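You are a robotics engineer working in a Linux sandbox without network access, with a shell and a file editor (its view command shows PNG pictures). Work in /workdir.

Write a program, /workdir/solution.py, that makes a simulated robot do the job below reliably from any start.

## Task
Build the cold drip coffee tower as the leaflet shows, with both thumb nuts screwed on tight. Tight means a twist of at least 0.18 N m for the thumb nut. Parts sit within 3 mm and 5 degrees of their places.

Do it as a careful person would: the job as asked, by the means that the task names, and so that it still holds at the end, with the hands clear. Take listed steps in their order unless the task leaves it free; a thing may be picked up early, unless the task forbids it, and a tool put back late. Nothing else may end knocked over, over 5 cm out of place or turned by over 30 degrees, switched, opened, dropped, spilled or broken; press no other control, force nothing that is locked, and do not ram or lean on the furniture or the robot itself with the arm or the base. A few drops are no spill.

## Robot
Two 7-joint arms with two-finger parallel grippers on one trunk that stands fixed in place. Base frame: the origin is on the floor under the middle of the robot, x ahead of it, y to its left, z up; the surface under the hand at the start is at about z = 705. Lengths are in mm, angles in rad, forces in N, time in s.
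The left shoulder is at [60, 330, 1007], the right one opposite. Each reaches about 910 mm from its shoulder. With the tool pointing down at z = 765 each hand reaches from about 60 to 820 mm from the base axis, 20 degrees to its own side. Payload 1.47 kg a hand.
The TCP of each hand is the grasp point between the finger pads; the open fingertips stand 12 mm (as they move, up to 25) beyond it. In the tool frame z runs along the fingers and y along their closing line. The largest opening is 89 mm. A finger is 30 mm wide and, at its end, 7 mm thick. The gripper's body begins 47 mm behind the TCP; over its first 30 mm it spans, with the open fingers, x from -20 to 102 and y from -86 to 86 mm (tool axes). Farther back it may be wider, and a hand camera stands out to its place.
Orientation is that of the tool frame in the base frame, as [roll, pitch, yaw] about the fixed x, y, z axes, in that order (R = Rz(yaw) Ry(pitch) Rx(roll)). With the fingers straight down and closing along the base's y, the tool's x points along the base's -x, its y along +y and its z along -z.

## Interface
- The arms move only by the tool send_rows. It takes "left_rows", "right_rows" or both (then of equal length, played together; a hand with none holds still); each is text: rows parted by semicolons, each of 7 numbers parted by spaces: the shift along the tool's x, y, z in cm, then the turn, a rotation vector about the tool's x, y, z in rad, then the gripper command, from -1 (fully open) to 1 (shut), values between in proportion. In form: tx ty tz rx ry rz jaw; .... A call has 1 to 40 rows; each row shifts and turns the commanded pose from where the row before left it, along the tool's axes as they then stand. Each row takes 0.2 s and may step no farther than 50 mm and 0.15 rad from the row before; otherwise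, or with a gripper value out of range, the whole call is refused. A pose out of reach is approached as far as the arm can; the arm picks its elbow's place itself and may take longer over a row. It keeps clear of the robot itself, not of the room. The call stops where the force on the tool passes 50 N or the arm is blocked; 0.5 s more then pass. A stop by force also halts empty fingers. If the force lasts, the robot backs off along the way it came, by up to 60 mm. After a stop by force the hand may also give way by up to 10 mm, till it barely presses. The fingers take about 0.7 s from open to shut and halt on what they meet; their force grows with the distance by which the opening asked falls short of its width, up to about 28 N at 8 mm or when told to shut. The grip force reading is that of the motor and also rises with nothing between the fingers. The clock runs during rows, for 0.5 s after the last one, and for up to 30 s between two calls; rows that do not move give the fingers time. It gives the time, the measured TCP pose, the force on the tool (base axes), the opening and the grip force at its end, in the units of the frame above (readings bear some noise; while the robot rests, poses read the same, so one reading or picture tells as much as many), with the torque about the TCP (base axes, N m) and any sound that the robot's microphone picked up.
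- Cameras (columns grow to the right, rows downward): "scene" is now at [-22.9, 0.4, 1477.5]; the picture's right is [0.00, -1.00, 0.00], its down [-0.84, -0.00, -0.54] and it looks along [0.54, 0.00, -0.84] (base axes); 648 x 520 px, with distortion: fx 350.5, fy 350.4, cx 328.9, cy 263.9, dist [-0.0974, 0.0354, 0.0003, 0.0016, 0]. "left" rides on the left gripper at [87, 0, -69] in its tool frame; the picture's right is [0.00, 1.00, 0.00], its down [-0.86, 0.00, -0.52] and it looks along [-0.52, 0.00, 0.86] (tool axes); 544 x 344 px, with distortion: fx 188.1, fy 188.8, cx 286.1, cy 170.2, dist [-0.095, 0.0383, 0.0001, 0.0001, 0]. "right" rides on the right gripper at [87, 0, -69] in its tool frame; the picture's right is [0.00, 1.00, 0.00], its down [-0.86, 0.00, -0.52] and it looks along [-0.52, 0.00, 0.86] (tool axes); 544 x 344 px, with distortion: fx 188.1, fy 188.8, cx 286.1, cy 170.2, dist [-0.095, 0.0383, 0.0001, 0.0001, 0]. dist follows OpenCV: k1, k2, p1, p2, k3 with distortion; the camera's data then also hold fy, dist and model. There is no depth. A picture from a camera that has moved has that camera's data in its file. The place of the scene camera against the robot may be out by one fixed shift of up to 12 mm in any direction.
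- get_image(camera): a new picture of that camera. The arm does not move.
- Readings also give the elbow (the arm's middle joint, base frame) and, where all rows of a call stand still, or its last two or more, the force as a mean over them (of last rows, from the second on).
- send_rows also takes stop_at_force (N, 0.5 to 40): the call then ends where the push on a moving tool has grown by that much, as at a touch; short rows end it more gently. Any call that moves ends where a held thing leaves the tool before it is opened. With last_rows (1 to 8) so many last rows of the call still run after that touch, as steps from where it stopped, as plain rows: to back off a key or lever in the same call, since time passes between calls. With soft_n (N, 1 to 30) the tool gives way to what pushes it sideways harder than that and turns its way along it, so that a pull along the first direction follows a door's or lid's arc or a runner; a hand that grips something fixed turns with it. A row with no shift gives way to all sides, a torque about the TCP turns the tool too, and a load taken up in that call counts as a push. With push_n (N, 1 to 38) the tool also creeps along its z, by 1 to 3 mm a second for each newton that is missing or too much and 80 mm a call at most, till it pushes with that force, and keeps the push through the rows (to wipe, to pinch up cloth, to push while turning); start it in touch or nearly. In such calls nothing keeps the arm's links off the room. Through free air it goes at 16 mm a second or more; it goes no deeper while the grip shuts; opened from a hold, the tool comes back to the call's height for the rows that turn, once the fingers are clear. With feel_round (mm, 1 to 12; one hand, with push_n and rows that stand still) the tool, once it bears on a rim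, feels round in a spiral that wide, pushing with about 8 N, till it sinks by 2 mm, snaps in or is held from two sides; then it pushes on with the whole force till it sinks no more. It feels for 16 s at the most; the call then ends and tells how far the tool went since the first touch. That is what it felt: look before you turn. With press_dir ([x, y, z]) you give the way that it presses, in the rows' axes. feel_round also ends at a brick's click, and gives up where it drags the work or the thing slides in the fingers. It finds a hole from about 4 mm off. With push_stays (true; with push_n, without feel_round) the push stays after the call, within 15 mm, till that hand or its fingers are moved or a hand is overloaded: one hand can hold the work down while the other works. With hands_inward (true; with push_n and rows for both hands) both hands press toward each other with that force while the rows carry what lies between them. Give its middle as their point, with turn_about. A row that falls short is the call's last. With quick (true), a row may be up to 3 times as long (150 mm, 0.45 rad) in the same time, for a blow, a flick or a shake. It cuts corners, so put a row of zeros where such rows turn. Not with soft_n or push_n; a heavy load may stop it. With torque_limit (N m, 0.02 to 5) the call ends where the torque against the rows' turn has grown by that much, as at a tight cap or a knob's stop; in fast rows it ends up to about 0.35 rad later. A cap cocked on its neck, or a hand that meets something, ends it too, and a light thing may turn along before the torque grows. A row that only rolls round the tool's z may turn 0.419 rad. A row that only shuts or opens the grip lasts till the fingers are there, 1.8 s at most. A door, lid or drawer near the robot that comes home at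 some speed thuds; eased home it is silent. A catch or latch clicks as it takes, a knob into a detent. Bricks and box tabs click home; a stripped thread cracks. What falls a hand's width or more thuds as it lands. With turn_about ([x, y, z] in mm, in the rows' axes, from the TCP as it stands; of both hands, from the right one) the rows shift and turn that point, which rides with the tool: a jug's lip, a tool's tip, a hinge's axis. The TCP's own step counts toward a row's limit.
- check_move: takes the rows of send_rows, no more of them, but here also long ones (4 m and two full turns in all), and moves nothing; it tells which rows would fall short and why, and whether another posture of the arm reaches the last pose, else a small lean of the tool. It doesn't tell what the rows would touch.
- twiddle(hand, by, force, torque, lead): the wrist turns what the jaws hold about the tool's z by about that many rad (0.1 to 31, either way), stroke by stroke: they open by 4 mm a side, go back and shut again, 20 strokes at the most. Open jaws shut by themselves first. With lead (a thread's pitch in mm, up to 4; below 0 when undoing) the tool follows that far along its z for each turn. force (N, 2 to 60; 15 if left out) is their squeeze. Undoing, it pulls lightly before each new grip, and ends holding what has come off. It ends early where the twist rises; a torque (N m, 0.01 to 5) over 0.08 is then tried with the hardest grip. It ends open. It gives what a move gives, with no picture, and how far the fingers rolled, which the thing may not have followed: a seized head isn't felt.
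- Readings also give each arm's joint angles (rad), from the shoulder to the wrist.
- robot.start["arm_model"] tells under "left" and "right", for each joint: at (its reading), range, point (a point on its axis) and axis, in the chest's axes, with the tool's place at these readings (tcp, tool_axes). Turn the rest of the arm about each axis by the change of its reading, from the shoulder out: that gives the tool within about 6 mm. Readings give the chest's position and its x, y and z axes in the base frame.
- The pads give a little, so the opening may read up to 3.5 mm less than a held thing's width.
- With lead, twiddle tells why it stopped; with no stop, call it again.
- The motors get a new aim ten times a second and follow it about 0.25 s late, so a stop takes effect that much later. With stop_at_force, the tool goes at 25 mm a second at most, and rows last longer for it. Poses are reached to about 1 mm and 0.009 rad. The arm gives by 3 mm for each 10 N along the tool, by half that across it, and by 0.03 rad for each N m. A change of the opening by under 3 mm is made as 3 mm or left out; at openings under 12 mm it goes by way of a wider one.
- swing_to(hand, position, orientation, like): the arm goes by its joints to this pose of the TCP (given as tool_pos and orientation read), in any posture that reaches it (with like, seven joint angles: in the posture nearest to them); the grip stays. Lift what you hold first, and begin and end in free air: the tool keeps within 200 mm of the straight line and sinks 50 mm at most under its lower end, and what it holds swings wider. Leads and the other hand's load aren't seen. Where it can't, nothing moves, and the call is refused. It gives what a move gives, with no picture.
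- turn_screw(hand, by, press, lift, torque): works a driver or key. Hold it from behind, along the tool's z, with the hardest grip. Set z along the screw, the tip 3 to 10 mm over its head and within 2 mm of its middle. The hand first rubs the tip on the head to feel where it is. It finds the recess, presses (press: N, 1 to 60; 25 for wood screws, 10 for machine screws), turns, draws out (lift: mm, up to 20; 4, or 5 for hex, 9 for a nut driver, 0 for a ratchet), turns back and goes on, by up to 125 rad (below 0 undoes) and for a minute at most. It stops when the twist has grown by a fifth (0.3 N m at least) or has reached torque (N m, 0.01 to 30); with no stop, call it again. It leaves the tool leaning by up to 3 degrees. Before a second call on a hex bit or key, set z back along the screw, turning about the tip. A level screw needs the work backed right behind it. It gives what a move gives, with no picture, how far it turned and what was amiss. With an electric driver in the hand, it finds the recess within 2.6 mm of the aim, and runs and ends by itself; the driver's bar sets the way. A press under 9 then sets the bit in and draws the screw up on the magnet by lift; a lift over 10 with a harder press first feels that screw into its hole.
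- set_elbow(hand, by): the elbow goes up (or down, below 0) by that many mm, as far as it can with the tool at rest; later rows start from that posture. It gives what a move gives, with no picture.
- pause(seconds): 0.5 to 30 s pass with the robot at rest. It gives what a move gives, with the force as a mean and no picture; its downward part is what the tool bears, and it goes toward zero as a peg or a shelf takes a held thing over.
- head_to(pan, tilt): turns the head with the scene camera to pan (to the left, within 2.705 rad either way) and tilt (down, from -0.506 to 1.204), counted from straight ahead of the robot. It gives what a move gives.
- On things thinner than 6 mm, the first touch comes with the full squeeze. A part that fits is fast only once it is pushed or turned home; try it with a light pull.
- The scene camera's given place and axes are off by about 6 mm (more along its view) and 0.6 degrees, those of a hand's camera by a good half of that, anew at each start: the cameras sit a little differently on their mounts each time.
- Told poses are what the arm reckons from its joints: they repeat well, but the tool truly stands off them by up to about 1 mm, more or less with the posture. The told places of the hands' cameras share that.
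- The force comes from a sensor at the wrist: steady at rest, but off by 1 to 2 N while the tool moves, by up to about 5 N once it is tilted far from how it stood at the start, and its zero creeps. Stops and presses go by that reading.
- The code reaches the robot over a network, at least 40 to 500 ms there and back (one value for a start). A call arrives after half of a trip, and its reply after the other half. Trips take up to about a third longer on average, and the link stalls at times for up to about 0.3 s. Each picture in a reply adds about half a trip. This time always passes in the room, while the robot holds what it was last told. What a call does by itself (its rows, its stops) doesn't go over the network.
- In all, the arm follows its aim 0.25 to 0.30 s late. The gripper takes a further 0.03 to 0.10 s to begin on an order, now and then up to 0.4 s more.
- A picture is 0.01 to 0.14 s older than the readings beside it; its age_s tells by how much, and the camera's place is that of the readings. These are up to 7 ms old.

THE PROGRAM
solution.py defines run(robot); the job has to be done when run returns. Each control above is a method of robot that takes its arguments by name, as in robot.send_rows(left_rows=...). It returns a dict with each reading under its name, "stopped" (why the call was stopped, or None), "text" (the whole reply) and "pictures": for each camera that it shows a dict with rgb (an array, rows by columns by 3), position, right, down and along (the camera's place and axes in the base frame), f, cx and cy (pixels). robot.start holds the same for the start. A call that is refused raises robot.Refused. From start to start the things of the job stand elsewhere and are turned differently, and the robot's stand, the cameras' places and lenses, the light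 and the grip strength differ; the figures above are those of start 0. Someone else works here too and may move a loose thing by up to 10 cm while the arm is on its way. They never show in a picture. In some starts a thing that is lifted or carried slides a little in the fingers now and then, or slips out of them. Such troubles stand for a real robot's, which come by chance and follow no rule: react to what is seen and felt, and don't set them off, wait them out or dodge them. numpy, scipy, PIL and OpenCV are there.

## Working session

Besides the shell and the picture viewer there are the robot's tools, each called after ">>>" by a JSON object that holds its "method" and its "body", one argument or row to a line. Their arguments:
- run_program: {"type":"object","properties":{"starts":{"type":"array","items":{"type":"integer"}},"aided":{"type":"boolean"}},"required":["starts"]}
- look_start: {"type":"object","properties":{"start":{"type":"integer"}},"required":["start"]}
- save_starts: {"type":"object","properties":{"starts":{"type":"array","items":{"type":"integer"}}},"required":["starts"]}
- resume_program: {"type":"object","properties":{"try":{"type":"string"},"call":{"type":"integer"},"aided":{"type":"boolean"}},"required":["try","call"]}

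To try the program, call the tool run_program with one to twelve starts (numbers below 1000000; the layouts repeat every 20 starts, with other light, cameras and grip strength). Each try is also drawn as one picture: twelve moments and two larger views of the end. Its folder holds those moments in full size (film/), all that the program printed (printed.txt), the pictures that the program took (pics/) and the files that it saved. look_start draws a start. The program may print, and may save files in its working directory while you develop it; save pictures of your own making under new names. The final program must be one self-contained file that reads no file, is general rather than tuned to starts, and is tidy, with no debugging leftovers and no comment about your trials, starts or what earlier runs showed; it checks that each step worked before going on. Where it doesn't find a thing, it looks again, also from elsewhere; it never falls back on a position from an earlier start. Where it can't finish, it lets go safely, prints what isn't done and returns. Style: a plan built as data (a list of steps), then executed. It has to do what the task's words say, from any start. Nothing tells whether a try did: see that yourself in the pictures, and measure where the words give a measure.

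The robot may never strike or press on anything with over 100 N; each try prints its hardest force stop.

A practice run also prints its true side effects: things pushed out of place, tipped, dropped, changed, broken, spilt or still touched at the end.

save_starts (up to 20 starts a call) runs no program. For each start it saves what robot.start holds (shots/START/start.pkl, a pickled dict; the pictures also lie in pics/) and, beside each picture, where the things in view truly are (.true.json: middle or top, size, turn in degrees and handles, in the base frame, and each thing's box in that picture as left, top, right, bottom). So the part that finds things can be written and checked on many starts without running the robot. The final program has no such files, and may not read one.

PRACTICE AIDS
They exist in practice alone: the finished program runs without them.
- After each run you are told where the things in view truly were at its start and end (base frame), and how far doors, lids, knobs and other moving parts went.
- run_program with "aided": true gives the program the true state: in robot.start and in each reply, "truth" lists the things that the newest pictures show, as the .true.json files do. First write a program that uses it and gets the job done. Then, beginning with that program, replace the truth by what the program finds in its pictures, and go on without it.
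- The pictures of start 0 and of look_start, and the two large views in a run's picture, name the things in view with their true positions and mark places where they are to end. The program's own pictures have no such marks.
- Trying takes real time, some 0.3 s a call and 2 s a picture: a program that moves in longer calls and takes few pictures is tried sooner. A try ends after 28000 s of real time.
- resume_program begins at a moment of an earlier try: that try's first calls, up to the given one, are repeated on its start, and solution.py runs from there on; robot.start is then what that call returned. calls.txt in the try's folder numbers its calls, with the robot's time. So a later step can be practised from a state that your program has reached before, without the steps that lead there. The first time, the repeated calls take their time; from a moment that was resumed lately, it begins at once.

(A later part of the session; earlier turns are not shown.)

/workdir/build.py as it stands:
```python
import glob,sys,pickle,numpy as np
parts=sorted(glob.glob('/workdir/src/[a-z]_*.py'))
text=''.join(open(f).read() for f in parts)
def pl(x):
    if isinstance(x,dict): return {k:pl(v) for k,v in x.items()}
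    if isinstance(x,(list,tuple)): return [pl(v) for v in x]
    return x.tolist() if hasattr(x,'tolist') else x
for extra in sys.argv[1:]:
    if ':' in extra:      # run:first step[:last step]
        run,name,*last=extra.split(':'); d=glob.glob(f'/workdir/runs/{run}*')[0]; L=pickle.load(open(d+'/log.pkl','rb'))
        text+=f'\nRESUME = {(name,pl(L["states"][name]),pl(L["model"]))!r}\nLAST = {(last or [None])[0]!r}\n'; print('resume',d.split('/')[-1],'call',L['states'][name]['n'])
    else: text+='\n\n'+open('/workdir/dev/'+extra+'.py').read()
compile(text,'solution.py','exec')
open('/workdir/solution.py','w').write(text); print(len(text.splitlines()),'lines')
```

```bash
cd /workdir; cat src/g_job.py
```

```text
# ---------------------------------------------------------------- the job

@dataclass
class Step:
    name: str
    kind: Kind
    onto: tuple             # the part that takes it, or the two that it spans
    seat: tuple             # where its underside ends, in their frame
    depth: float            # how far it goes in or on
    ending: str = "seat"    # "seat", "drop" (the fingers cannot follow it all the way) or "screw"
    push: float = 3.0       # the force that it is lowered with
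    slant: float = 0.0      # how far its gripped end dips, so that its holes find their pins one after the other


PLAN = [
    Step("drip jug", JUG, ("tower base",), (0, 0, 19), 5),
    Step("jug funnel", FUNNEL, ("drip jug",), (0, 0, 73), 7),
    Step("first long post", LONG_POST, ("tower base",), (-70, 0, 10), 14, push=7),
    Step("second long post", LONG_POST, ("tower base",), (70, 0, 10), 14, push=7),
    Step("cup shelf", CUP_SHELF, ("first long post", "second long post"), (0, 0, 139), 26),
    Step("grounds cup", CUP, ("cup shelf",), (0, 0, -18), 30),
    Step("sieve disc", SIEVE, ("grounds cup",), (0, 0, 4), 60, "drop"),
    Step("cup lid", CUP_LID, ("grounds cup",), (0, 0, 57), 7),
    Step("first short post", SHORT_POST, ("first long post",), (0, 0, 151), 14, push=7),
    Step("second short post", SHORT_POST, ("second long post",), (0, 0, 151), 14, push=7),
    Step("flask shelf", FLASK_SHELF, ("first short post", "second short post"), (0, 0, 85), 22, slant=2 * DEG),
    Step("first thumb nut", NUT, ("first short post",), (0, 0, 97), 10, "screw"),
    Step("second thumb nut", NUT, ("second short post",), (0, 0, 97), 10, "screw"),
    Step("water flask", FLASK, ("flask shelf",), (0, 0, -9), 21),
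    Step("valve needle", NEEDLE, ("water flask",), (0, 0, 4), 100),
    Step("flask lid", FLASK_LID, ("water flask",), (0, 0, 97), 36),
]

THREAD, LEAD = 8.0, 1.25        # how far a nut runs down, in all and in one turn
ATTEMPTS = 7                    # for each step
# Where to try in turn, about the place that the pictures give.
ASIDE = sorted(((x, y) for x in range(-4, 5) for y in range(-4, 5) if np.hypot(x, y) < (2.5 if (x + y) % 2 else 4.1)),
               key=lambda way: np.hypot(*way))
# Free places on the table, from the base's foot.
SPOTS = [(-120, 0), (-130, 50), (-130, -50), (130, 0), (130, -50), (-170, 0)]


class Builder(Bench):
    def __init__(self, robot):
        super().__init__(robot, [Part(step.name, step.kind) for step in PLAN])

    def seat_of(self, step):
        hosts = [self.parts[name].pose for name in step.onto]
        places = [host.place(step.seat) for host in hosts]
        across = places[-1] - places[0]
        return upright(np.mean(places, 0), np.arctan2(across[1], across[0]) if len(hosts) > 1 else hosts[0].yaw)

    # ---- choosing a hand and a grip

    def stance(self, arm, part, grip, pose, rise):
        """Of the turns of this pose that leave the part the same, the one that suits the arm best; and its cost."""
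        best, way = (np.inf, None), pose.p - arm.shoulder
        floor = min(pose.place(part.kind.shape.points)[:, 2].min(), self.base.pose.p[2] + 4)
        # The hand is meant to come close to the parts of the tower that stand on this pose's axis.
        near = [part] + [other for other in self.known() if other.placed and norm((other.pose.p - pose.p)[:2]) < 10]
        for spin in np.arange(0, 2 * np.pi - 0.01, part.kind.period or 15 * DEG):
            turned = pose @ upright((0, 0, 0), spin)
            tool = turned @ grip.tool
            heading = np.arctan2(tool.R[0, 1], -tool.R[1, 1])
            cost = 3 * abs(wrap(heading - 0.6 * np.arctan2(way[1], way[0]))) + 20 * abs(tool.R[2, 1])
            if cost >= best[0] or tool.place(hand_shape(round(grip.width), True).points)[:, 2].min() < floor:
                continue
            room = min(self.clearance(backed_off(tool, up), grip.width + 14, near) for up in (0, 25, 50, 80))
            cost += max(0.0, 16 - room) if room > 0 else np.inf
            if cost < best[0] and all(self.reaches(arm, tool.moved(UP * up), near) for up in (0, rise)):
                best = cost, turned
        return best

    def choose(self, part, grips, start, goal, rise):
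        """The arm, the grip, and the part's pose as it is taken, that get it best from the start to the goal."""
        options = []
        for (rank, grip), arm in product(enumerate(grips), self.arms):
            cost = 3 * rank + norm(start.p - arm.shoulder) / 50 + 12 * part.failed.count(grip) + 4 * part.failed.count(arm)
            if all(cost < option[0] for option in options):
                to_take, taken = self.stance(arm, part, grip, start, 80)
                to_put, put = self.stance(arm, part, grip, goal, rise) if taken else (np.inf, None)
                options += [(cost + to_take + to_put, arm, grip, taken)] * bool(put)
        return min(options, key=lambda option: option[0])[1:] if options else None

    def choose_for(self, step, start):
        usable = [grip for grip in step.kind.grips if step.ending != "screw" or not awkward(grip.tool)]
        return self.choose(self.parts[step.name], usable, start, self.seat_of(step), step.depth + 45)

    # ---- picking up

    def pick(self, part, arm, grip, taken):
        """Comes down on the part in three stages, with a look after each, and lifts it."""
        part.pose = taken
        over = part.top - taken.place(grip.point)[2] + 28
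        self.use(arm)
        arm.grip = grip
        for up in (over + 70, over, 0):
            goal = backed_off(part.pose @ grip.tool, up)
            if up > over:
                self.travel(arm, goal)
                arm.open_to(grip.width + 16)
            elif arm.move(goal, 5, stop_at_force=6):
                if arm.pose.p[2] > goal.p[2] + 4:
                    part.failed += [arm, grip]
                    part.lose()
                    raise Setback(f"the hand met something on its way to the {part.name}")
                arm.shift(UP * 2)
            view = self.look(arm)
            if up and not self.stays(part, view):
                part.lose()
                raise Setback(f"the {part.name} was not where it had been")
            self.track(part, view)
        arm.open_to(0)
        if abs(arm.gap - grip.width) > 3.5:
            part.failed += [arm, grip]
            part.lose()
            raise Setback(f"the fingers did not close on the {part.name}")
        arm.holds, arm.held = part, self.squared(part.kind, grip, arm.pose.inverse() @ part.pose)
        view = self.look(arm).within(arm.pose)
        arm.held = refine(part.kind.shape, [view], arm.held, STILL, spans=(2, 1.5, 1.5)).pose
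        arm.origin, arm.outline = arm.pose @ arm.held, as_seen(part.kind.shape, view, arm.held)
        arm.go(arm.pose.moved(UP * 25), 8)

    @staticmethod
    def squared(kind, grip, held):
        """The pose in the tool frame after the closing pads have set the part square and midway between them."""
        pads = held.R[:, 1] if kind.period else unit(np.array([0, -1, 0]) + held.R[1, 2] * held.R[:, 2])
        squared = held.moved(0, np.cross(pads, [0, -1, 0]))
        squared.p += held.place(grip.point) * [1, 0, 1] - squared.place(grip.point)
        return squared

    def see_held(self, arm, view):
        """Measures how the part sits in the fingers, where it may have slid or swung since the last look."""
        part, view = arm.holds, view.within(arm.pose)
        down, pads = -arm.pose.R[2], arm.held.place(arm.grip.point)
        slack = [.7, .3, .2 + max(part.kind.sinks, default=0) / 6, .003, .02, .005]
        slid = [arm.held.about(pads, [0, swing, 0]).moved(down * sink) for sink in part.kind.sinks for swing in (0, -.06, .06)]
        fits = [refine(arm.outline, [view], pose, slack, spans=(3, 2, 1.5, 1.5), axes=arm.held.R) for pose in slid]
        for fit in fits:
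            fit.score /= 1.07 + 3.5 * norm(turn_of(fit.pose.R @ arm.held.R.T))
        still = Fit(arm.held, refine(arm.outline, [view], arm.held, STILL, spans=(2, 1.5, 1.5)).score)
        arm.held = max([still, *fits], key=lambda fit: fit.score).pose
        part.pose = arm.pose @ arm.held

    def set_down(self, arm, pose):
        self.travel(arm, pose.moved(UP * 75) @ arm.held.inverse())
        self.see_held(arm, self.look(arm))
        arm.go(pose.moved(UP * 70) @ arm.held.inverse())
        self.lower(arm, pose, -8, 1.5)
        self.release(arm)

    def relay(self, part, step):
        """Sets a part down on the table so that it can be taken to its place from there."""
        tips = part.kind.tips if part.kind.stands else part.kind.tips[1:]
        rests = [upright((0, 0, 0), yaw * DEG) @ part.kind.shape.resting(tip) for tip in tips for yaw in (90, -90, 0)[:3 if tip else 1]]
        for rest, (ahead, aside) in product(rests, SPOTS):
            spot = rest.moved(self.base.pose.p + [ahead, aside, 0])
            points = spot.place(part.kind.shape.points)
            if any(other.kind.shape.distance(other.pose.local(points)).min() < 25 for other in self.known([part])):
                continue
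            choice = self.choose_for(step, spot) and self.choose(part, [*part.kind.grips, *part.kind.shifts], part.pose, spot, 75)
            if choice:
                arm, grip, _ = choice
                put = self.stance(arm, part, grip, spot, 75)[1]
                self.pick(part, *choice)
                return self.set_down(arm, put)
        raise Trouble(f"the {step.name} is out of reach")

    def fetch(self, step):
        part = self.parts[step.name]
        if not part.pose:
            self.find_again(part)
        if not self.choose_for(step, part.pose):
            self.relay(part, step)
        choice = self.choose_for(step, part.pose)
        if not choice:
            raise Setback(f"the {step.name} lies badly")
        self.pick(part, *choice)

    # ---- putting in place

    def see_hosts(self, step, view):
        for name in step.onto:
            host = self.parts[name]
            host.views = host.views[-2:] + [view]
            host.pose = refine(host.kind.shape, host.views, host.pose, [2, 2, .3, .003, .003, .02], spans=(3, 2, 1.5, 1.5)).pose

    def aim(self, arm, step, yaw, up):
        """The tool's pose that holds the part `up` above its seat."""
        seat = self.seat_of(step)
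        yaw = yaw + (wrap(seat.yaw - yaw, step.kind.period) if step.kind.period else 0)
        return upright(seat.p + UP * up, yaw) @ Pose(R=turn([0, step.slant, 0])) @ arm.held.inverse()

    def line_up(self, arm, target):
        """Shifts the held part's underside to the target, as nearly as the arm's steps allow."""
        for _ in range(3):
            miss = target - (arm.pose @ arm.held).p
            if abs(miss[:2]).max() < 0.6 and abs(miss[2]) < 1.5:
                break
            if arm.shift(np.round(miss), 2, stop_at_force=3):
                break

    def bring(self, arm, step):
        """Carries the part to just above its place, and sets the aim right by three looks."""
        put = self.stance(arm, arm.holds, arm.grip, self.seat_of(step), step.depth + 45)[1]
        if not put:
            raise Setback(f"the place of the {step.name} is out of reach")
        back = put.R[:, 0] * (0 if step.kind.period or awkward(arm.grip.tool) else -70)     # for a sight of the host
        self.travel(arm, self.aim(arm, step, put.yaw, step.depth + 45).moved(back))
        view = self.look(arm)
        if not self.base_stays(arm, view):
            self.travel(arm, self.aim(arm, step, put.yaw, step.depth + 45).moved(back))
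            view = self.look(arm)
        for up in (step.depth + 20, step.depth + 8 + 70 * step.slant, None):
            self.see_held(arm, view)
            self.see_hosts(step, view)
            if up:
                goal = self.aim(arm, step, put.yaw, up)
                arm.go(goal.at_height(max(arm.pose.p[2], goal.p[2])))
                arm.go(arm.pose.at_height(goal.p[2]), 15)
                view = self.look(arm)

    def height_over(self, arm, seat):
        return (arm.pose @ arm.held).p[2] - seat.p[2]

    def lower(self, arm, seat, to, step, force=3):
        return arm.shift(UP * (to - self.height_over(arm, seat)), step, stop_at_force=force)

    def unswing(self, arm, step):
        """A shelf swings in the fingers when its far end is held up. Turns it back about that end."""
        self.see_held(arm, self.look(arm))
        pose = arm.holds.pose
        swung = -np.arcsin(pose.R[2, 0]) - step.slant
        if swung > 0.7 * DEG:
            arm.move(pose.about(pose.place([-70, 0, 0]), pose.R[:, 1] * -swung) @ arm.held.inverse(), 2, stop_at_force=6)

    def insert(self, arm, step):
        """Lowers the part by feel. Where it bears on a rim, it is lifted a little and tried a little aside."""
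        seat, end, home = self.seat_of(step), -5.0, min(step.depth / 2, 4.0) + 50 * step.slant
        if step.ending == "drop":       # only the thin ends of the fingers fit into the host
            tips = arm.pose.place(UP * finger_reach(arm.gap))[2] + (-18 if awkward(arm.grip.tool) else 7)
            end = self.height_over(arm, seat) - (tips - self.parts[step.onto[0]].top)
            home = end + 4.5
        middle, height, tries = seat.p, step.depth, 0
        while tries < len(ASIDE):
            self.line_up(arm, np.r_[middle[:2] + ASIDE[tries], seat.p[2] + height + 3])
            self.lower(arm, seat, end, 1.0, step.push)
            if len(step.onto) > 1:
                self.unswing(arm, step)
            reached, tries = self.height_over(arm, seat), tries + 1
            if reached < home or step.ending == "screw":
                return
            if reached < height - 3.5:
                middle, height, tries = (arm.pose @ arm.held).p, reached, 1
            if tries >= 9 and reached < min(6.5, step.depth - 3):       # it is home, and has slid in the fingers
                return
            height = max(height, reached)
            arm.shift(UP * (height + 3 - reached), 3)
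            self.see_held(arm, self.look(arm))
        raise Setback(f"the {step.name} does not go into its place")

    def level(self, arm, step):
        pose = arm.pose @ arm.held
        arm.move(upright((*pose.p[:2], self.seat_of(step).p[2]), pose.yaw) @ arm.held.inverse(), 0.3, stop_at_force=step.push)

    def release(self, arm, spare=10):
        part, arm.holds = arm.holds, None
        part.pose, part.views = arm.pose @ arm.held, []
        arm.open_to(arm.grip.width + spare)
        arm.go(arm.pose.moved(UP * 45), 10)

    def screw(self, arm, step):
        """Runs the nut down stroke by stroke, squares the post that it has dragged round, and tightens it.
        Tells whether it got tight."""
        middle, floor, left = (arm.pose @ arm.held).p[:2], self.seat_of(step).p[2], THREAD

        def regrip(heading):
            arm.open_to(arm.grip.width + 8)
            arm.roll(arm.pose.yaw - heading, 0.4)
            arm.held = arm.grip.tool.inverse()
            arm.move(upright((*middle, floor + max(left, 0)), heading) @ arm.grip.tool)
            arm.open_to(0)

        for _ in range(26):
            heading = arm.pose.yaw
            hard = arm.roll(heading + 1.3, 0.25, torque_limit=0.08)
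            if hard and left < 3:
                break
            if hard:        # cocked on the thread
                arm.roll(-1.0, 0.2)
            left -= (heading - arm.pose.yaw) / (2 * np.pi) * LEAD
            regrip(1.3)
        else:
            return False
        left = 0
        regrip(-0.7)
        arm.roll(-1.4, 0.1)                         # the post follows to the other end of its play
        arm.roll(0.04, 0.03)                        # and back to the middle,
        arm.send([np.zeros(6)] * 5, push_n=5)       # where a push holds it
        arm.roll(2.0, 0.1, push_n=5, torque_limit=0.1)
        for limit in (0.25, 0.25, 0.22, 0.2):
            regrip(0.5)
            if arm.roll(1.0, 0.08, torque_limit=limit):
                return True
        return False

    def confirm(self, arm, step):
        """Looks whether the part sits in its place; if in doubt, from three sides more."""
        part, seat, slack = self.parts[step.name], self.seat_of(step), [2, 2, .5, .005, .005, .05]
        part.pose, part.placed = upright((*part.pose.p[:2], seat.p[2]), part.pose.yaw), True

        def astray(fit):
            off = fit.pose.p - seat.p
            return fit.score > FOUND and (norm(off[:2]) > 4.5 or off[2] > 3.5 or fit.pose.tilt > 6 * DEG)

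        arm.open_to(WIDEST)
        part.views = [self.look(arm)]
        for last in (False, True):
            seated = best = judged(part.kind, part.views, part.pose, slack)
            if step.ending != "drop":       # too little shows of a part that lies deep in its host
                best = polished(part.kind, part.views, seated, [4, 4, 4, .1, .1, .1])
            amiss = astray(best) and (astray(seated) or best.score > 1.25 * seated.score)
            if not amiss and refine(part.kind.shape, part.views, seated.pose, STILL).score > 0.15:
                part.pose = seated.pose
                return
            if not last:
                part.views += self.look_round(arm, part.middle)
        if amiss:
            part.pose, part.placed = best.pose, False
            raise (Setback if step.ending == "seat" else Trouble)(f"the {step.name} does not sit in its place")
        print(f"the {step.name} went home by feel, but the pictures do not show it clearly")

    def perform(self, step, attempt):
        if self.active.holds and attempt % 2 == 0:      # a new grip may do better
            self.active.holds.failed += [self.active, self.active.grip]
            self.set_down(self.active, self.active.origin)
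        if not self.active.holds:
            self.fetch(step)
        arm = self.active
        self.bring(arm, step)
        self.insert(arm, step)
        if step.slant:
            self.level(arm, step)
        loose = step.ending == "screw" and not self.screw(arm, step)
        self.release(arm, 4 if step.ending == "drop" else 10)
        if loose:
            raise Trouble(f"the {step.name} could not be made tight")
        self.confirm(arm, step)

    def withdraw(self):
        """Puts back what is still held and takes the hand out of the way."""
        if self.active and self.active.holds:
            self.set_down(self.active, self.active.origin)
        self.use(None)

    def persist(self, title, action):
        """Runs action(attempt) until it meets no setback."""
        for attempt in range(ATTEMPTS):
            try:
                return action(attempt)
            except (Setback, self.robot.Refused) as setback:
                print(f"{title}: {setback}")
        raise Trouble(f"{title}: no success in {ATTEMPTS} attempts")


def run(robot):
    builder = Builder(robot)
    try:
        builder.persist("survey", lambda attempt: builder.survey())
        for step in PLAN:
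            builder.persist(step.name, partial(builder.perform, step))
        print("The tower is built.")
    except Trouble as trouble:
        print(f"Stopped: {trouble}. Not in place:", ", ".join(p.name for p in builder.parts.values() if not p.placed))
    try:
        builder.persist("withdrawing", lambda attempt: builder.withdraw())
    except Trouble as trouble:
        print(f"Stopped: {trouble}. The hands may not be clear.")
```

```bash
cd /workdir; cat dev/trace.py; cat dev/topple.py dev/t1.py; ls runs; cat sec.sh
```

```text
# ---- development trace
import pickle, traceback, sys, time
np.set_printoptions(precision=1, suppress=True, linewidth=200)
LOG = {'views': [], 'states': {}, 'fits': []}
OUT = []; BRIEF = []
def say(*a): OUT.append(' '.join(str(x) for x in a))
def pp(P): return f'{P.p} y{P.yaw/DEG:.1f} t{P.R[:2,2]/DEG}'
class Spy:
    def __init__(s, robot): s.r = robot; s.n = 0; s.start = robot.start; s.Refused = robot.Refused; s.pic = None
    def __getattr__(s, k):
        f = getattr(s.r, k)
        def call(**kw):
            r = f(**kw); s.n += 1
            if k == 'get_image': s.pic = r['pictures'][kw['camera']]; s.truth = r.get('truth'); return r
            side = kw.get('hand') or ('left' if 'left_rows' in kw else 'right')
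            g = lambda n: np.array(r[side + '_' + n])
            opt = {a: b for a, b in kw.items() if 'rows' not in a and a not in ('like', 'orientation', 'position', 'hand')}
            say(f'   {s.n} {k[:4]} {side[0]} {g("tool_pos")} F{g("wrist_force")} T{g("ft_torque")*1000} gap {g("finger_gap")} j6 {g("joint angles")[5]:.1f} el {g("elbow")[2]:.0f}', opt or '', (r['stopped'] or '')[:75], r.get('sound') or '')
            if k == 'twiddle' or 'thud' in r['text'] or 'click' in r['text']: say('      TEXT', ' | '.join(l for l in r['text'].splitlines() if not l.startswith(('left', 'right', 'chest', 'head', 'clock'))))
            return r
        return call
def wrapm(cls, name, before=None, after=None):
    f = getattr(cls, name)
    def g(*a, **k):
        c = before(*a, **k) if before else None
        r = f(*a, **k)
        if after: after(r, c, *a, **k)
        return r
    setattr(cls, name, g)
def _look(v, c, b, arm):
    v.n = b.robot.n
    LOG['views'].append(dict(n=v.n, pic=b.robot.pic, side=arm.side, tool=(arm.pose.p, arm.pose.R), gap=arm.gap, mount=(arm.mount.p, arm.mount.R), grey=arm.grey,
                             holds=arm.holds and arm.holds.name, parts={p.name: (p.pose.p, p.pose.R) for p in b.known()}, truth=b.robot.truth))
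    say(f'   {v.n} look')
wrapm(Bench, 'look', after=_look)
SC = []
def truth_off(b, part):
    mid = part.pose.place([0, 0, part.kind.shape.height / 2]); word = part.name.split()[-1]
    T = [(np.array(t['centre']) - mid, t['tilt']) for t in b.robot.truth or [] if t['name'].split()[-1] == word and norm(np.array(t['centre']) - mid) < 30]
    return '%s %d' % min(T, key=lambda t: norm(t[0])) if T else None
_j = judged
def judged(*a, **k):
    f = _j(*a, **k); SC.append(round(float(f.score), 2)); return f
wrapm(Bench, 'stays', lambda b, p, v: SC.clear(), lambda r, c, b, p, v: say('  stays', r, SC[:1], max(SC[1:] + [0])))
wrapm(Bench, 'track', lambda b, p, v: p.pose, lambda r, c, b, p, v: say('  track', p.name, 'moved', p.pose.p - c.p, pp(p.pose), 'true', truth_off(b, p)))
RS = []
_r = refine
def refine(*a, **k):
    f = _r(*a, **k); RS.append(round(float(f.score), 2)); return f
wrapm(Builder, 'see_held', lambda b, a, v: (RS.clear(), a.held)[1], lambda r, c, b, a, v: say('  held d', a.holds.pose.p - (a.pose @ c).p, turn_of(a.holds.pose.R @ (a.pose @ c).R.T) / DEG, 'is', pp(a.holds.pose), RS[-1], max(RS[:-1] + [0]), 'SLID' if a.held is not c else '', 'true', truth_off(b, a.holds)))
wrapm(Builder, 'see_hosts', lambda b, s, v: b.seat_of(s), lambda r, c, b, s, v: say('  seat d', b.seat_of(s).p - c.p, pp(b.seat_of(s)), [pp(b.parts[n].pose) for n in s.onto] if len(s.onto) > 1 else ''))
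wrapm(Builder, 'line_up', after=lambda r, c, b, a, t: say('  lined up, off', (a.pose @ a.held).p - t))
wrapm(Builder, 'lower', after=lambda r, c, b, a, s, *x, **k: say('  lowered to', round(b.height_over(a, s), 1), 'for', x[0], 'STOP' if r else ''))
wrapm(Builder, 'pick', lambda b, p, a, g, t: say('  pick', p.name, a.side, 'grip', [*p.kind.grips, *p.kind.shifts].index(g), pp(t), 'tilt', round(t.tilt / DEG)))
wrapm(Bench, 'find_again', lambda b, p: say('  find_again', p.name, p.missed), lambda r, c, b, p: say('  found again', pp(p.pose), 'tilt', round(p.pose.tilt / DEG), 'true', truth_off(b, p)))
wrapm(Builder, 'set_down', lambda b, a, P: say('  set_down', pp(P)))
_print = print
def print(*a): say('  PRINT', *a); BRIEF.append('<' + ' '.join(map(str, a))[:110] + '>')
def _state(b, step):
    LOG['states'][step.name] = dict(n=b.robot.n, active=b.active and b.active.side, arms=[dict(mount=(a.mount.p.tolist(), a.mount.R.tolist()), grey=list(map(float, a.grey)), opening=a.opening) for a in b.arms],
                                    parts={p.name: (p.pose.p.tolist(), p.pose.R.tolist(), p.placed) for p in b.known()})
    say(f'== {step.name} at call {b.robot.n}'); return len(OUT), time.time(), b.robot.n
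def _done(r, c, b, step):
    p = b.parts[step.name]; say('  placed', pp(p.pose), 'off', p.pose.p - b.seat_of(step).p, SC[-1:], 'true', truth_off(b, p))
    part = OUT[c[0]:]
    n = sum("lined up" in l for l in part); slid = sum('SLID' in l for l in part)
    if step.ending == 'screw': BRIEF.append([l.split("torque_limit': ")[1][:4] for l in part if 'torque_limit' in l][-1] + f"/{sum('torque_limit' in l for l in part)}")
    low = [l.split()[2] for l in part if 'lowered' in l][-1]
    if n > 1 or slid or float(low) > 1.5 and step.ending == 'seat': BRIEF.append(f"{step.name} {low}" + (f' x{n}' if n > 1 else '') + ' slid' * slid)
    if step is PLAN[-1]: BRIEF.append('END')
CUR = []
def _before(b, step, attempt):
    if attempt == 0: CUR[:] = [_state(b, step)]
wrapm(Builder, 'perform', _before, lambda r, c, b, step, attempt: _done(r, CUR[0], b, step))
wrapm(Bench, 'survey', after=lambda r, c, b: [say('  found', p.name, pp(p.pose)) for p in b.known()])
_run = run
RESUME = LAST = None
def run(robot):
    spy = Spy(robot)
    try:
        if RESUME:
            name, st, model = RESUME; spy.n = st['n']; spy.start = {**model, **robot.start}
            def restore(b):
                for a, d in zip(b.arms, st['arms']):
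                    a.mount, a.grey, a.opening = Pose(*d['mount']), d['grey'], d['opening']; a.send([np.zeros(6)])
                    if a.side == st['active']: b.active = a
                for k, (p, R, placed) in st['parts'].items(): b.parts[k].pose, b.parts[k].placed = Pose(p, R), placed
            Bench.survey = restore
            i = [s.name for s in PLAN].index(name); perform = Builder.perform
            Builder.perform = lambda b, s, k: perform(b, s, k) if i <= PLAN.index(s) <= ([x.name for x in PLAN].index(LAST) if LAST else 99) else None
        LOG['model'] = {k: spy.start.get(k) for k in ('arm_model', 'chest position', 'chest axes')}
        _run(spy)
    except Exception:
        say(traceback.format_exc()); _print(traceback.format_exc()[-250:])
    finally:
        _print(', '.join(BRIEF))
        open('trace.txt', 'w').write('\n'.join(OUT) + '\n'); pickle.dump(LOG, open('log.pkl', 'wb'))

TOPPLE = {}
_pick = Builder.pick
def _topple(b, part, arm, grip, taken):
    _pick(b, part, arm, grip, taken)
    if part.name in TOPPLE:
        up, spin = TOPPLE.pop(part.name)
        arm.go(arm.pose.moved(UP * up)); arm.go(arm.pose.about(arm.pose.p, np.array(spin) * DEG))
        arm.holds = None; part.pose = arm.pose @ arm.held; part.lose()
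        arm.open_to(grip.width + 6); time.sleep(2)
        raise Setback('toppled')
Builder.pick = _topple
_persist = Builder.persist
def _goon(b, title, action):
    try: return _persist(b, title, action)
    except Trouble as t:
        print('TROUBLE', t)
        if 'post' in title or 'shelf' in title or title in ('survey', 'withdrawing'): raise
        _persist(b, 'withdrawing', lambda k: b.withdraw()); b.active = b.arms[0]
        step = next(s for s in PLAN if s.name == title)
        for s in PLAN:
            if title in s.onto: SKIP.add(s.name)
SKIP = set()
Builder.persist = lambda b, title, action: None if title in SKIP else _goon(b, title, action)
wrapm(Bench, 'find_again', after=lambda r, c, b, p: BRIEF.append(f'[tilt {p.pose.tilt / DEG:.0f} true {truth_off(b, p)}]'))
TOPPLE.update({'drip jug': (50, (0, -45, 0)), 'first long post': (40, (0, 25, 0)), 'grounds cup': (50, (0, -50, 0)), 'first short post': (20, (0, 30, 0)),
               'first thumb nut': (30, (0, -50, 0)), 'water flask': (50, (-40, 0, 0)), 'valve needle': (110, (0, 25, 0))})
002_start17
003_start0
004_start0
005_start0
006_start0
007_start0
008_start15
009_start0
009_start1
009_start2
009_start3
009_start4
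009_start5
009_start6
009_start7
009_start8
009_start9
010_start10
010_start11
010_start12
010_start13
010_start14
010_start15
010_start16
010_start17
010_start18
010_start19
011_start1
012_start1
013_start1
014_start1
015_start1
016_start1
017_start0
017_start2
018_start0
019_start0
020_start0
021_start0
022_start0
023_start0
024_start15
024_start2
024_start3
024_start4
024_start5
024_start6
024_start7
024_start8
025_start15
025_start2
025_start3
025_start7
026_start10
026_start9
027_start107
027_start109
027_start110
027_start111
027_start112
027_start113
028_start111
029_start109
030_start109
031_start109
032_start107
#!/bin/bash
# sec.sh run "step" [all]
f=$(ls -d runs/$1*|head -1)/trace.txt
awk -v s="== $2" 'index($0,"== ")==1{p=index($0,s)==1} p' $f | if [ -n "$3" ]; then cat; else grep -v -E "^   [0-9]+ (send|look|swin)" ; fi | cut -c1-${W:-175}
```

```bash
cd /workdir; python3 build.py trace
```

```text
1526 lines
```

>>> {"method": "run_program", "body": {
  "starts": [120,121,124,125,126,128,134],
  "aided": true
}}

```text
start 120: the program ran to its end; ended at 1143 s after 672 calls; force stops 0; side effects: none; picture: runs/033_start120/film.png
truly, at the start (base frame, mm): tower base middle [462.0, -40.0, 717.0], turned -90.0 degrees; long post middle [575.0, -240.0, 792.0], turned -96.0 degrees; short post middle [560.0, -379.0, 762.0], turned -96.0 degrees; long post middle [568.0, -309.0, 792.0], turned -96.0 degrees; short post middle [552.0, -448.0, 762.0], turned -96.0 degrees; drip jug middle [513.0, 155.0, 749.0], turned -84.0 degrees; jug funnel middle [330.0, 142.0, 719.0], turned -84.0 degrees; cup shelf middle [364.0, -285.0, 723.0], turned 60.0 degrees; grounds cup middle [506.0, 257.0, 741.0], turned -84.0 degrees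; sieve disc middle [404.0, 296.0, 734.0], turned -84.0 degrees; cup lid middle [320.0, 237.0, 719.0], turned -84.0 degrees; flask shelf middle [489.0, -295.0, 723.0], turned -96.0 degrees; water flask middle [491.0, 358.0, 761.0], turned -84.0 degrees; valve needle middle [417.0, 198.0, 775.0], turned -84.0 degrees; flask lid middle [310.0, 331.0, 719.0], turned -84.0 degrees; thumb nut middle [388.0, -425.0, 718.0], turned -96.0 degrees
truly, at the end (base frame, mm): tower base middle [462.0, -40.0, 717.0], turned -90.0 degrees; long post middle [462.0, -110.0, 797.0], turned -90.0 degrees; short post middle [462.0, -110.0, 919.0], turned -90.0 degrees; long post middle [463.0, 30.0, 797.0], turned -1.0 degrees; short post middle [463.0, 30.0, 919.0], turned -1.0 degrees; drip jug middle [463.0, -41.0, 763.0], turned 127.0 degrees; jug funnel middle [463.0, -40.0, 806.0], turned -99.0 degrees; cup shelf middle [462.0, -40.0, 860.0], turned 90.0 degrees; grounds cup middle [463.0, -41.0, 868.0], turned -53.0 degrees; cup lid middle [463.0, -41.0, 903.0], turned -160.0 degrees; flask shelf middle [463.0, -40.0, 957.0], turned 90.0 degrees; water flask middle [464.0, -40.0, 993.0], turned -114.0 degrees; valve needle middle [464.0, -41.0, 1011.0], turned -103.0 degrees; flask lid middle [464.0, -41.0, 1048.0], turned 171.0 degrees; thumb nut middle [462.0, -110.0, 972.0], turned -70.0 degrees; thumb nut middle [463.0, 30.0, 972.0], turned -59.0 degrees
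<drip jug: the drip jug was not where it had been>, cup shelf 1.2 slid, grounds cup 1.6, flask shelf 3.0, 0.25/17, 0.25/17, END, <The tower is built.>

start 121: the program ran to its end; ended at 1107 s after 664 calls; force stops 0; side effects: none; picture: runs/033_start121/film.png
truly, at the start (base frame, mm): tower base middle [460.0, 27.0, 717.0], turned -91.0 degrees; long post middle [534.0, -184.0, 792.0], turned -97.0 degrees; short post middle [516.0, -323.0, 762.0], turned -97.0 degrees; long post middle [525.0, -253.0, 792.0], turned -97.0 degrees; short post middle [507.0, -392.0, 762.0], turned -97.0 degrees; drip jug middle [540.0, 193.0, 749.0], turned -90.0 degrees; jug funnel middle [357.0, 200.0, 719.0], turned -90.0 degrees; cup shelf middle [364.0, -228.0, 723.0], turned -97.0 degrees; grounds cup middle [544.0, 295.0, 741.0], turned -90.0 degrees; sieve disc middle [447.0, 345.0, 734.0], turned -90.0 degrees; cup lid middle [357.0, 295.0, 719.0], turned -90.0 degrees; flask shelf middle [446.0, -238.0, 723.0], turned -97.0 degrees; water flask middle [540.0, 397.0, 761.0], turned -90.0 degrees; valve needle middle [449.0, 246.0, 775.0], turned -90.0 degrees; flask lid middle [357.0, 390.0, 719.0], turned -90.0 degrees; thumb nut middle [344.0, -366.0, 718.0], turned -97.0 degrees
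truly, at the end (base frame, mm): tower base middle [460.0, 27.0, 717.0], turned -91.0 degrees; long post middle [461.0, 97.0, 797.0], turned -1.0 degrees; short post middle [458.0, -43.0, 919.0], turned -94.0 degrees; long post middle [458.0, -43.0, 797.0], turned -92.0 degrees; short post middle [462.0, 97.0, 919.0], turned 0.0 degrees; drip jug middle [460.0, 27.0, 763.0], turned -90.0 degrees; jug funnel middle [459.0, 27.0, 806.0], turned -91.0 degrees; cup shelf middle [459.0, 27.0, 860.0], turned -91.0 degrees; grounds cup middle [459.0, 28.0, 868.0], turned -166.0 degrees; cup lid middle [459.0, 27.0, 903.0], turned -152.0 degrees; flask shelf middle [460.0, 27.0, 957.0], turned -91.0 degrees; water flask middle [461.0, 28.0, 993.0], turned -107.0 degrees; valve needle middle [461.0, 28.0, 1011.0], turned -103.0 degrees; flask lid middle [462.0, 28.0, 1048.0], turned -61.0 degrees; thumb nut middle [458.0, -43.0, 972.0], turned -178.0 degrees; thumb nut middle [462.0, 97.0, 972.0], turned -69.0 degrees
second long post 0.3 slid, flask shelf 3.8 slid, 0.25/18, 0.25/17, END, <The tower is built.>

start 124: the program ran to its end; ended at 1251 s after 730 calls; force stops 0; side effects: none; picture: runs/033_start124/film.png
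truly, at the start (base frame, mm): tower base middle [495.0, -155.0, 717.0], turned -88.0 degrees; long post middle [588.0, -345.0, 792.0], turned -92.0 degrees; short post middle [583.0, -485.0, 762.0], turned -92.0 degrees; long post middle [586.0, -415.0, 792.0], turned -92.0 degrees; short post middle [581.0, -555.0, 762.0], turned -92.0 degrees; drip jug middle [567.0, 26.0, 749.0], turned -97.0 degrees; jug funnel middle [386.0, 56.0, 719.0], turned -97.0 degrees; cup shelf middle [360.0, -393.0, 723.0], turned 51.0 degrees; grounds cup middle [583.0, 127.0, 741.0], turned -97.0 degrees; sieve disc middle [493.0, 189.0, 734.0], turned -97.0 degrees; cup lid middle [398.0, 150.0, 719.0], turned -97.0 degrees; flask shelf middle [506.0, -408.0, 723.0], turned -92.0 degrees; water flask middle [592.0, 229.0, 761.0], turned -97.0 degrees; valve needle middle [483.0, 90.0, 775.0], turned -97.0 degrees; flask lid middle [410.0, 245.0, 719.0], turned -97.0 degrees; thumb nut middle [416.0, -545.0, 718.0], turned -92.0 degrees
truly, at the end (base frame, mm): tower base middle [495.0, -155.0, 717.0], turned -88.0 degrees; long post middle [493.0, -86.0, 797.0], turned -90.0 degrees; short post middle [493.0, -86.0, 919.0], turned 1.0 degrees; long post middle [497.0, -225.0, 797.0], turned 0.0 degrees; short post middle [497.0, -225.0, 919.0], turned 88.0 degrees; drip jug middle [496.0, -156.0, 763.0], turned -113.0 degrees; jug funnel middle [496.0, -156.0, 806.0], turned -92.0 degrees; cup shelf middle [495.0, -155.0, 860.0], turned 91.0 degrees; grounds cup middle [496.0, -156.0, 868.0], turned -170.0 degrees; cup lid middle [496.0, -157.0, 903.0], turned -111.0 degrees; flask shelf middle [495.0, -155.0, 957.0], turned 91.0 degrees; water flask middle [496.0, -155.0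, 993.0], turned -129.0 degrees; valve needle middle [496.0, -155.0, 1011.0], turned -110.0 degrees; flask lid middle [495.0, -155.0, 1048.0], turned -125.0 degrees; thumb nut middle [497.0, -225.0, 972.0], turned -74.0 degrees; thumb nut middle [493.0, -86.0, 972.0], turned -64.0 degrees
<jug funnel: the jug funnel was not where it had been>, jug funnel 1.3 slid, second long post -1.3 x2, flask shelf 3.4 x4, 0.25/18, 0.22/20, second thumb nut 8.2 slid, <valve needle: the valve needle was not where it had been>, flask lid 0.3 slid, END, <The tower is built.>

start 125: the program ran to its end; ended at 1377 s after 690 calls; force stops 0; side effects: none; picture: runs/033_start125/film.png
truly, at the start (base frame, mm): tower base middle [426.0, -156.0, 717.0], turned -93.0 degrees; long post middle [476.0, -324.0, 792.0], turned -91.0 degrees; short post middle [475.0, -464.0, 762.0], turned -91.0 degrees; long post middle [475.0, -394.0, 792.0], turned -91.0 degrees; short post middle [474.0, -534.0, 762.0], turned -91.0 degrees; drip jug middle [493.0, 39.0, 749.0], turned -95.0 degrees; jug funnel middle [311.0, 63.0, 719.0], turned -95.0 degrees; cup shelf middle [243.0, -294.0, 721.0], turned -57.0 degrees; grounds cup middle [506.0, 140.0, 741.0], turned -95.0 degrees; sieve disc middle [414.0, 199.0, 734.0], turned -95.0 degrees; cup lid middle [320.0, 157.0, 719.0], turned -95.0 degrees; flask shelf middle [396.0, -388.0, 723.0], turned -91.0 degrees; water flask middle [512.0, 242.0, 761.0], turned -95.0 degrees; valve needle middle [408.0, 100.0, 775.0], turned -95.0 degrees; flask lid middle [329.0, 252.0, 719.0], turned -95.0 degrees; thumb nut middle [309.0, -526.0, 718.0], turned -91.0 degrees
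truly, at the end (base frame, mm): tower base middle [426.0, -156.0, 717.0], turned -93.0 degrees; long post middle [429.0, -86.0, 797.0], turned -92.0 degrees; short post middle [423.0, -226.0, 919.0], turned 86.0 degrees; long post middle [423.0, -226.0, 797.0], turned 87.0 degrees; short post middle [430.0, -87.0, 919.0], turned -2.0 degrees; drip jug middle [427.0, -156.0, 763.0], turned -114.0 degrees; jug funnel middle [426.0, -156.0, 806.0], turned -98.0 degrees; cup shelf middle [426.0, -156.0, 860.0], turned -93.0 degrees; grounds cup middle [426.0, -156.0, 868.0], turned -172.0 degrees; cup lid middle [426.0, -156.0, 903.0], turned -99.0 degrees; flask shelf middle [426.0, -156.0, 957.0], turned 87.0 degrees; water flask middle [426.0, -157.0, 993.0], turned -127.0 degrees; valve needle middle [427.0, -157.0, 1011.0], turned -115.0 degrees; flask lid middle [427.0, -157.0, 1048.0], turned -172.0 degrees; thumb nut middle [423.0, -226.0, 972.0], turned -52.0 degrees; thumb nut middle [430.0, -87.0, 972.0], turned -51.0 degrees
flask shelf 3.0 x4, 0.25/18, 0.25/17, END, <The tower is built.>

start 126: the program ran to its end; ended at 1244 s after 678 calls; force stops 0; side effects: none; picture: runs/033_start126/film.png
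truly, at the start (base frame, mm): tower base middle [446.0, -96.0, 717.0], turned -96.0 degrees; long post middle [535.0, -296.0, 792.0], turned -94.0 degrees; short post middle [525.0, -436.0, 762.0], turned -94.0 degrees; long post middle [530.0, -366.0, 792.0], turned -94.0 degrees; short post middle [520.0, -505.0, 762.0], turned -94.0 degrees; drip jug middle [523.0, 103.0, 749.0], turned -86.0 degrees; jug funnel middle [340.0, 98.0, 719.0], turned -86.0 degrees; cup shelf middle [347.0, -366.0, 722.0], turned 82.0 degrees; grounds cup middle [521.0, 205.0, 741.0], turned -86.0 degrees; sieve disc middle [421.0, 249.0, 734.0], turned -86.0 degrees; cup lid middle [334.0, 193.0, 719.0], turned -86.0 degrees; flask shelf middle [451.0, -355.0, 723.0], turned -94.0 degrees; water flask middle [510.0, 306.0, 761.0], turned -86.0 degrees; valve needle middle [430.0, 150.0, 775.0], turned -86.0 degrees; flask lid middle [328.0, 288.0, 719.0], turned -86.0 degrees; thumb nut middle [356.0, -489.0, 718.0], turned -94.0 degrees
truly, at the end (base frame, mm): tower base middle [446.0, -96.0, 717.0], turned -96.0 degrees; long post middle [438.0, -166.0, 797.0], turned -96.0 degrees; short post middle [454.0, -27.0, 919.0], turned -5.0 degrees; long post middle [454.0, -27.0, 797.0], turned -6.0 degrees; short post middle [438.0, -165.0, 919.0], turned 83.0 degrees; drip jug middle [446.0, -96.0, 763.0], turned -92.0 degrees; jug funnel middle [446.0, -97.0, 806.0], turned -79.0 degrees; cup shelf middle [446.0, -96.0, 860.0], turned 84.0 degrees; grounds cup middle [447.0, -96.0, 868.0], turned -164.0 degrees; cup lid middle [447.0, -95.0, 903.0], turned -138.0 degrees; flask shelf middle [446.0, -97.0, 957.0], turned 83.0 degrees; water flask middle [446.0, -96.0,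 993.0], turned -120.0 degrees; valve needle middle [446.0, -96.0, 1011.0], turned -85.0 degrees; flask lid middle [446.0, -96.0, 1048.0], turned -168.0 degrees; thumb nut middle [438.0, -165.0, 972.0], turned -72.0 degrees; thumb nut middle [454.0, -27.0, 972.0], turned -58.0 degrees
jug funnel 1.7 slid, first long post -1.1 slid, flask shelf 4.2 x3 slid, 0.25/18, 0.25/17, water flask -0.4 slid, END, <The tower is built.>

start 128: the program ran to its end; ended at 1179 s after 667 calls; force stops 0; side effects: none; picture: runs/033_start128/film.png
truly, at the start (base frame, mm): tower base middle [425.0, -81.0, 717.0], turned -88.0 degrees; long post middle [479.0, -272.0, 792.0], turned -83.0 degrees; short post middle [495.0, -411.0, 762.0], turned -83.0 degrees; long post middle [487.0, -342.0, 792.0], turned -83.0 degrees; short post middle [503.0, -481.0, 762.0], turned -83.0 degrees; drip jug middle [489.0, 109.0, 749.0], turned -84.0 degrees; jug funnel middle [306.0, 96.0, 719.0], turned -84.0 degrees; cup shelf middle [278.0, -229.0, 721.0], turned 94.0 degrees; grounds cup middle [481.0, 211.0, 741.0], turned -84.0 degrees; sieve disc middle [379.0, 250.0, 734.0], turned -84.0 degrees; cup lid middle [295.0, 191.0, 719.0], turned -84.0 degrees; flask shelf middle [407.0, -346.0, 723.0], turned -83.0 degrees; water flask middle [466.0, 312.0, 761.0], turned -84.0 degrees; valve needle middle [393.0, 152.0, 775.0], turned -84.0 degrees; flask lid middle [285.0, 285.0, 719.0], turned -84.0 degrees; thumb nut middle [339.0, -495.0, 718.0], turned -83.0 degrees
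truly, at the end (base frame, mm): tower base middle [425.0, -81.0, 717.0], turned -88.0 degrees; long post middle [422.0, -11.0, 797.0], turned 2.0 degrees; short post middle [423.0, -10.0, 919.0], turned 2.0 degrees; long post middle [427.0, -150.0, 797.0], turned 92.0 degrees; short post middle [427.0, -150.0, 919.0], turned 90.0 degrees; drip jug middle [425.0, -82.0, 763.0], turned -97.0 degrees; jug funnel middle [425.0, -82.0, 806.0], turned -82.0 degrees; cup shelf middle [425.0, -80.0, 860.0], turned 92.0 degrees; grounds cup middle [426.0, -81.0, 868.0], turned -50.0 degrees; cup lid middle [425.0, -81.0, 903.0], turned -156.0 degrees; flask shelf middle [425.0, -81.0, 957.0], turned 92.0 degrees; water flask middle [425.0, -81.0, 993.0], turned -111.0 degrees; valve needle middle [425.0, -80.0, 1011.0], turned -99.0 degrees; flask lid middle [425.0, -82.0, 1048.0], turned 174.0 degrees; thumb nut middle [427.0, -150.0, 972.0], turned -55.0 degrees; thumb nut middle [423.0, -10.0, 972.0], turned -145.0 degrees
flask shelf 2.7, 0.25/17, 0.25/18, END, <The tower is built.>

start 134: the program ran to its end; ended at 1448 s after 733 calls; force stops 0; side effects: none; picture: runs/033_start134/film.png
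truly, at the start (base frame, mm): tower base middle [504.0, -101.0, 717.0], turned -90.0 degrees; long post middle [572.0, -270.0, 792.0], turned -83.0 degrees; short post middle [589.0, -409.0, 762.0], turned -83.0 degrees; long post middle [580.0, -339.0, 792.0], turned -83.0 degrees; short post middle [598.0, -478.0, 762.0], turned -83.0 degrees; drip jug middle [548.0, 80.0, 749.0], turned -101.0 degrees; jug funnel middle [370.0, 122.0, 719.0], turned -101.0 degrees; cup shelf middle [418.0, -355.0, 723.0], turned -83.0 degrees; grounds cup middle [572.0, 179.0, 741.0], turned -101.0 degrees; sieve disc middle [486.0, 247.0, 734.0], turned -101.0 degrees; cup lid middle [388.0, 216.0, 719.0], turned -101.0 degrees; flask shelf middle [500.0, -345.0, 723.0], turned -83.0 degrees; water flask middle [587.0, 280.0, 761.0], turned -101.0 degrees; valve needle middle [469.0, 150.0, 775.0], turned -101.0 degrees; flask lid middle [407.0, 309.0, 719.0], turned -101.0 degrees; thumb nut middle [434.0, -494.0, 718.0], turned -83.0 degrees
truly, at the end (base frame, mm): tower base middle [504.0, -101.0, 717.0], turned -90.0 degrees; long post middle [504.0, -171.0, 797.0], turned 90.0 degrees; short post middle [504.0, -31.0, 919.0], turned 0.0 degrees; long post middle [504.0, -31.0, 797.0], turned 0.0 degrees; short post middle [504.0, -170.0, 919.0], turned -1.0 degrees; drip jug middle [504.0, -102.0, 763.0], turned -118.0 degrees; jug funnel middle [504.0, -102.0, 806.0], turned -116.0 degrees; cup shelf middle [504.0, -101.0, 860.0], turned 90.0 degrees; grounds cup middle [505.0, -100.0, 868.0], turned -158.0 degrees; cup lid middle [504.0, -101.0, 903.0], turned -116.0 degrees; flask shelf middle [504.0, -101.0, 957.0], turned 90.0 degrees; water flask middle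 [504.0, -101.0, 993.0], turned -131.0 degrees; valve needle middle [504.0, -102.0, 1011.0], turned -117.0 degrees; flask lid middle [504.0, -102.0, 1048.0], turned -131.0 degrees; thumb nut middle [504.0, -170.0, 972.0], turned -56.0 degrees; thumb nut middle [504.0, -31.0, 972.0], turned -55.0 degrees
flask shelf 2.2 x14 slid slid, 0.25/17, 0.25/17, END, <The tower is built.>
```

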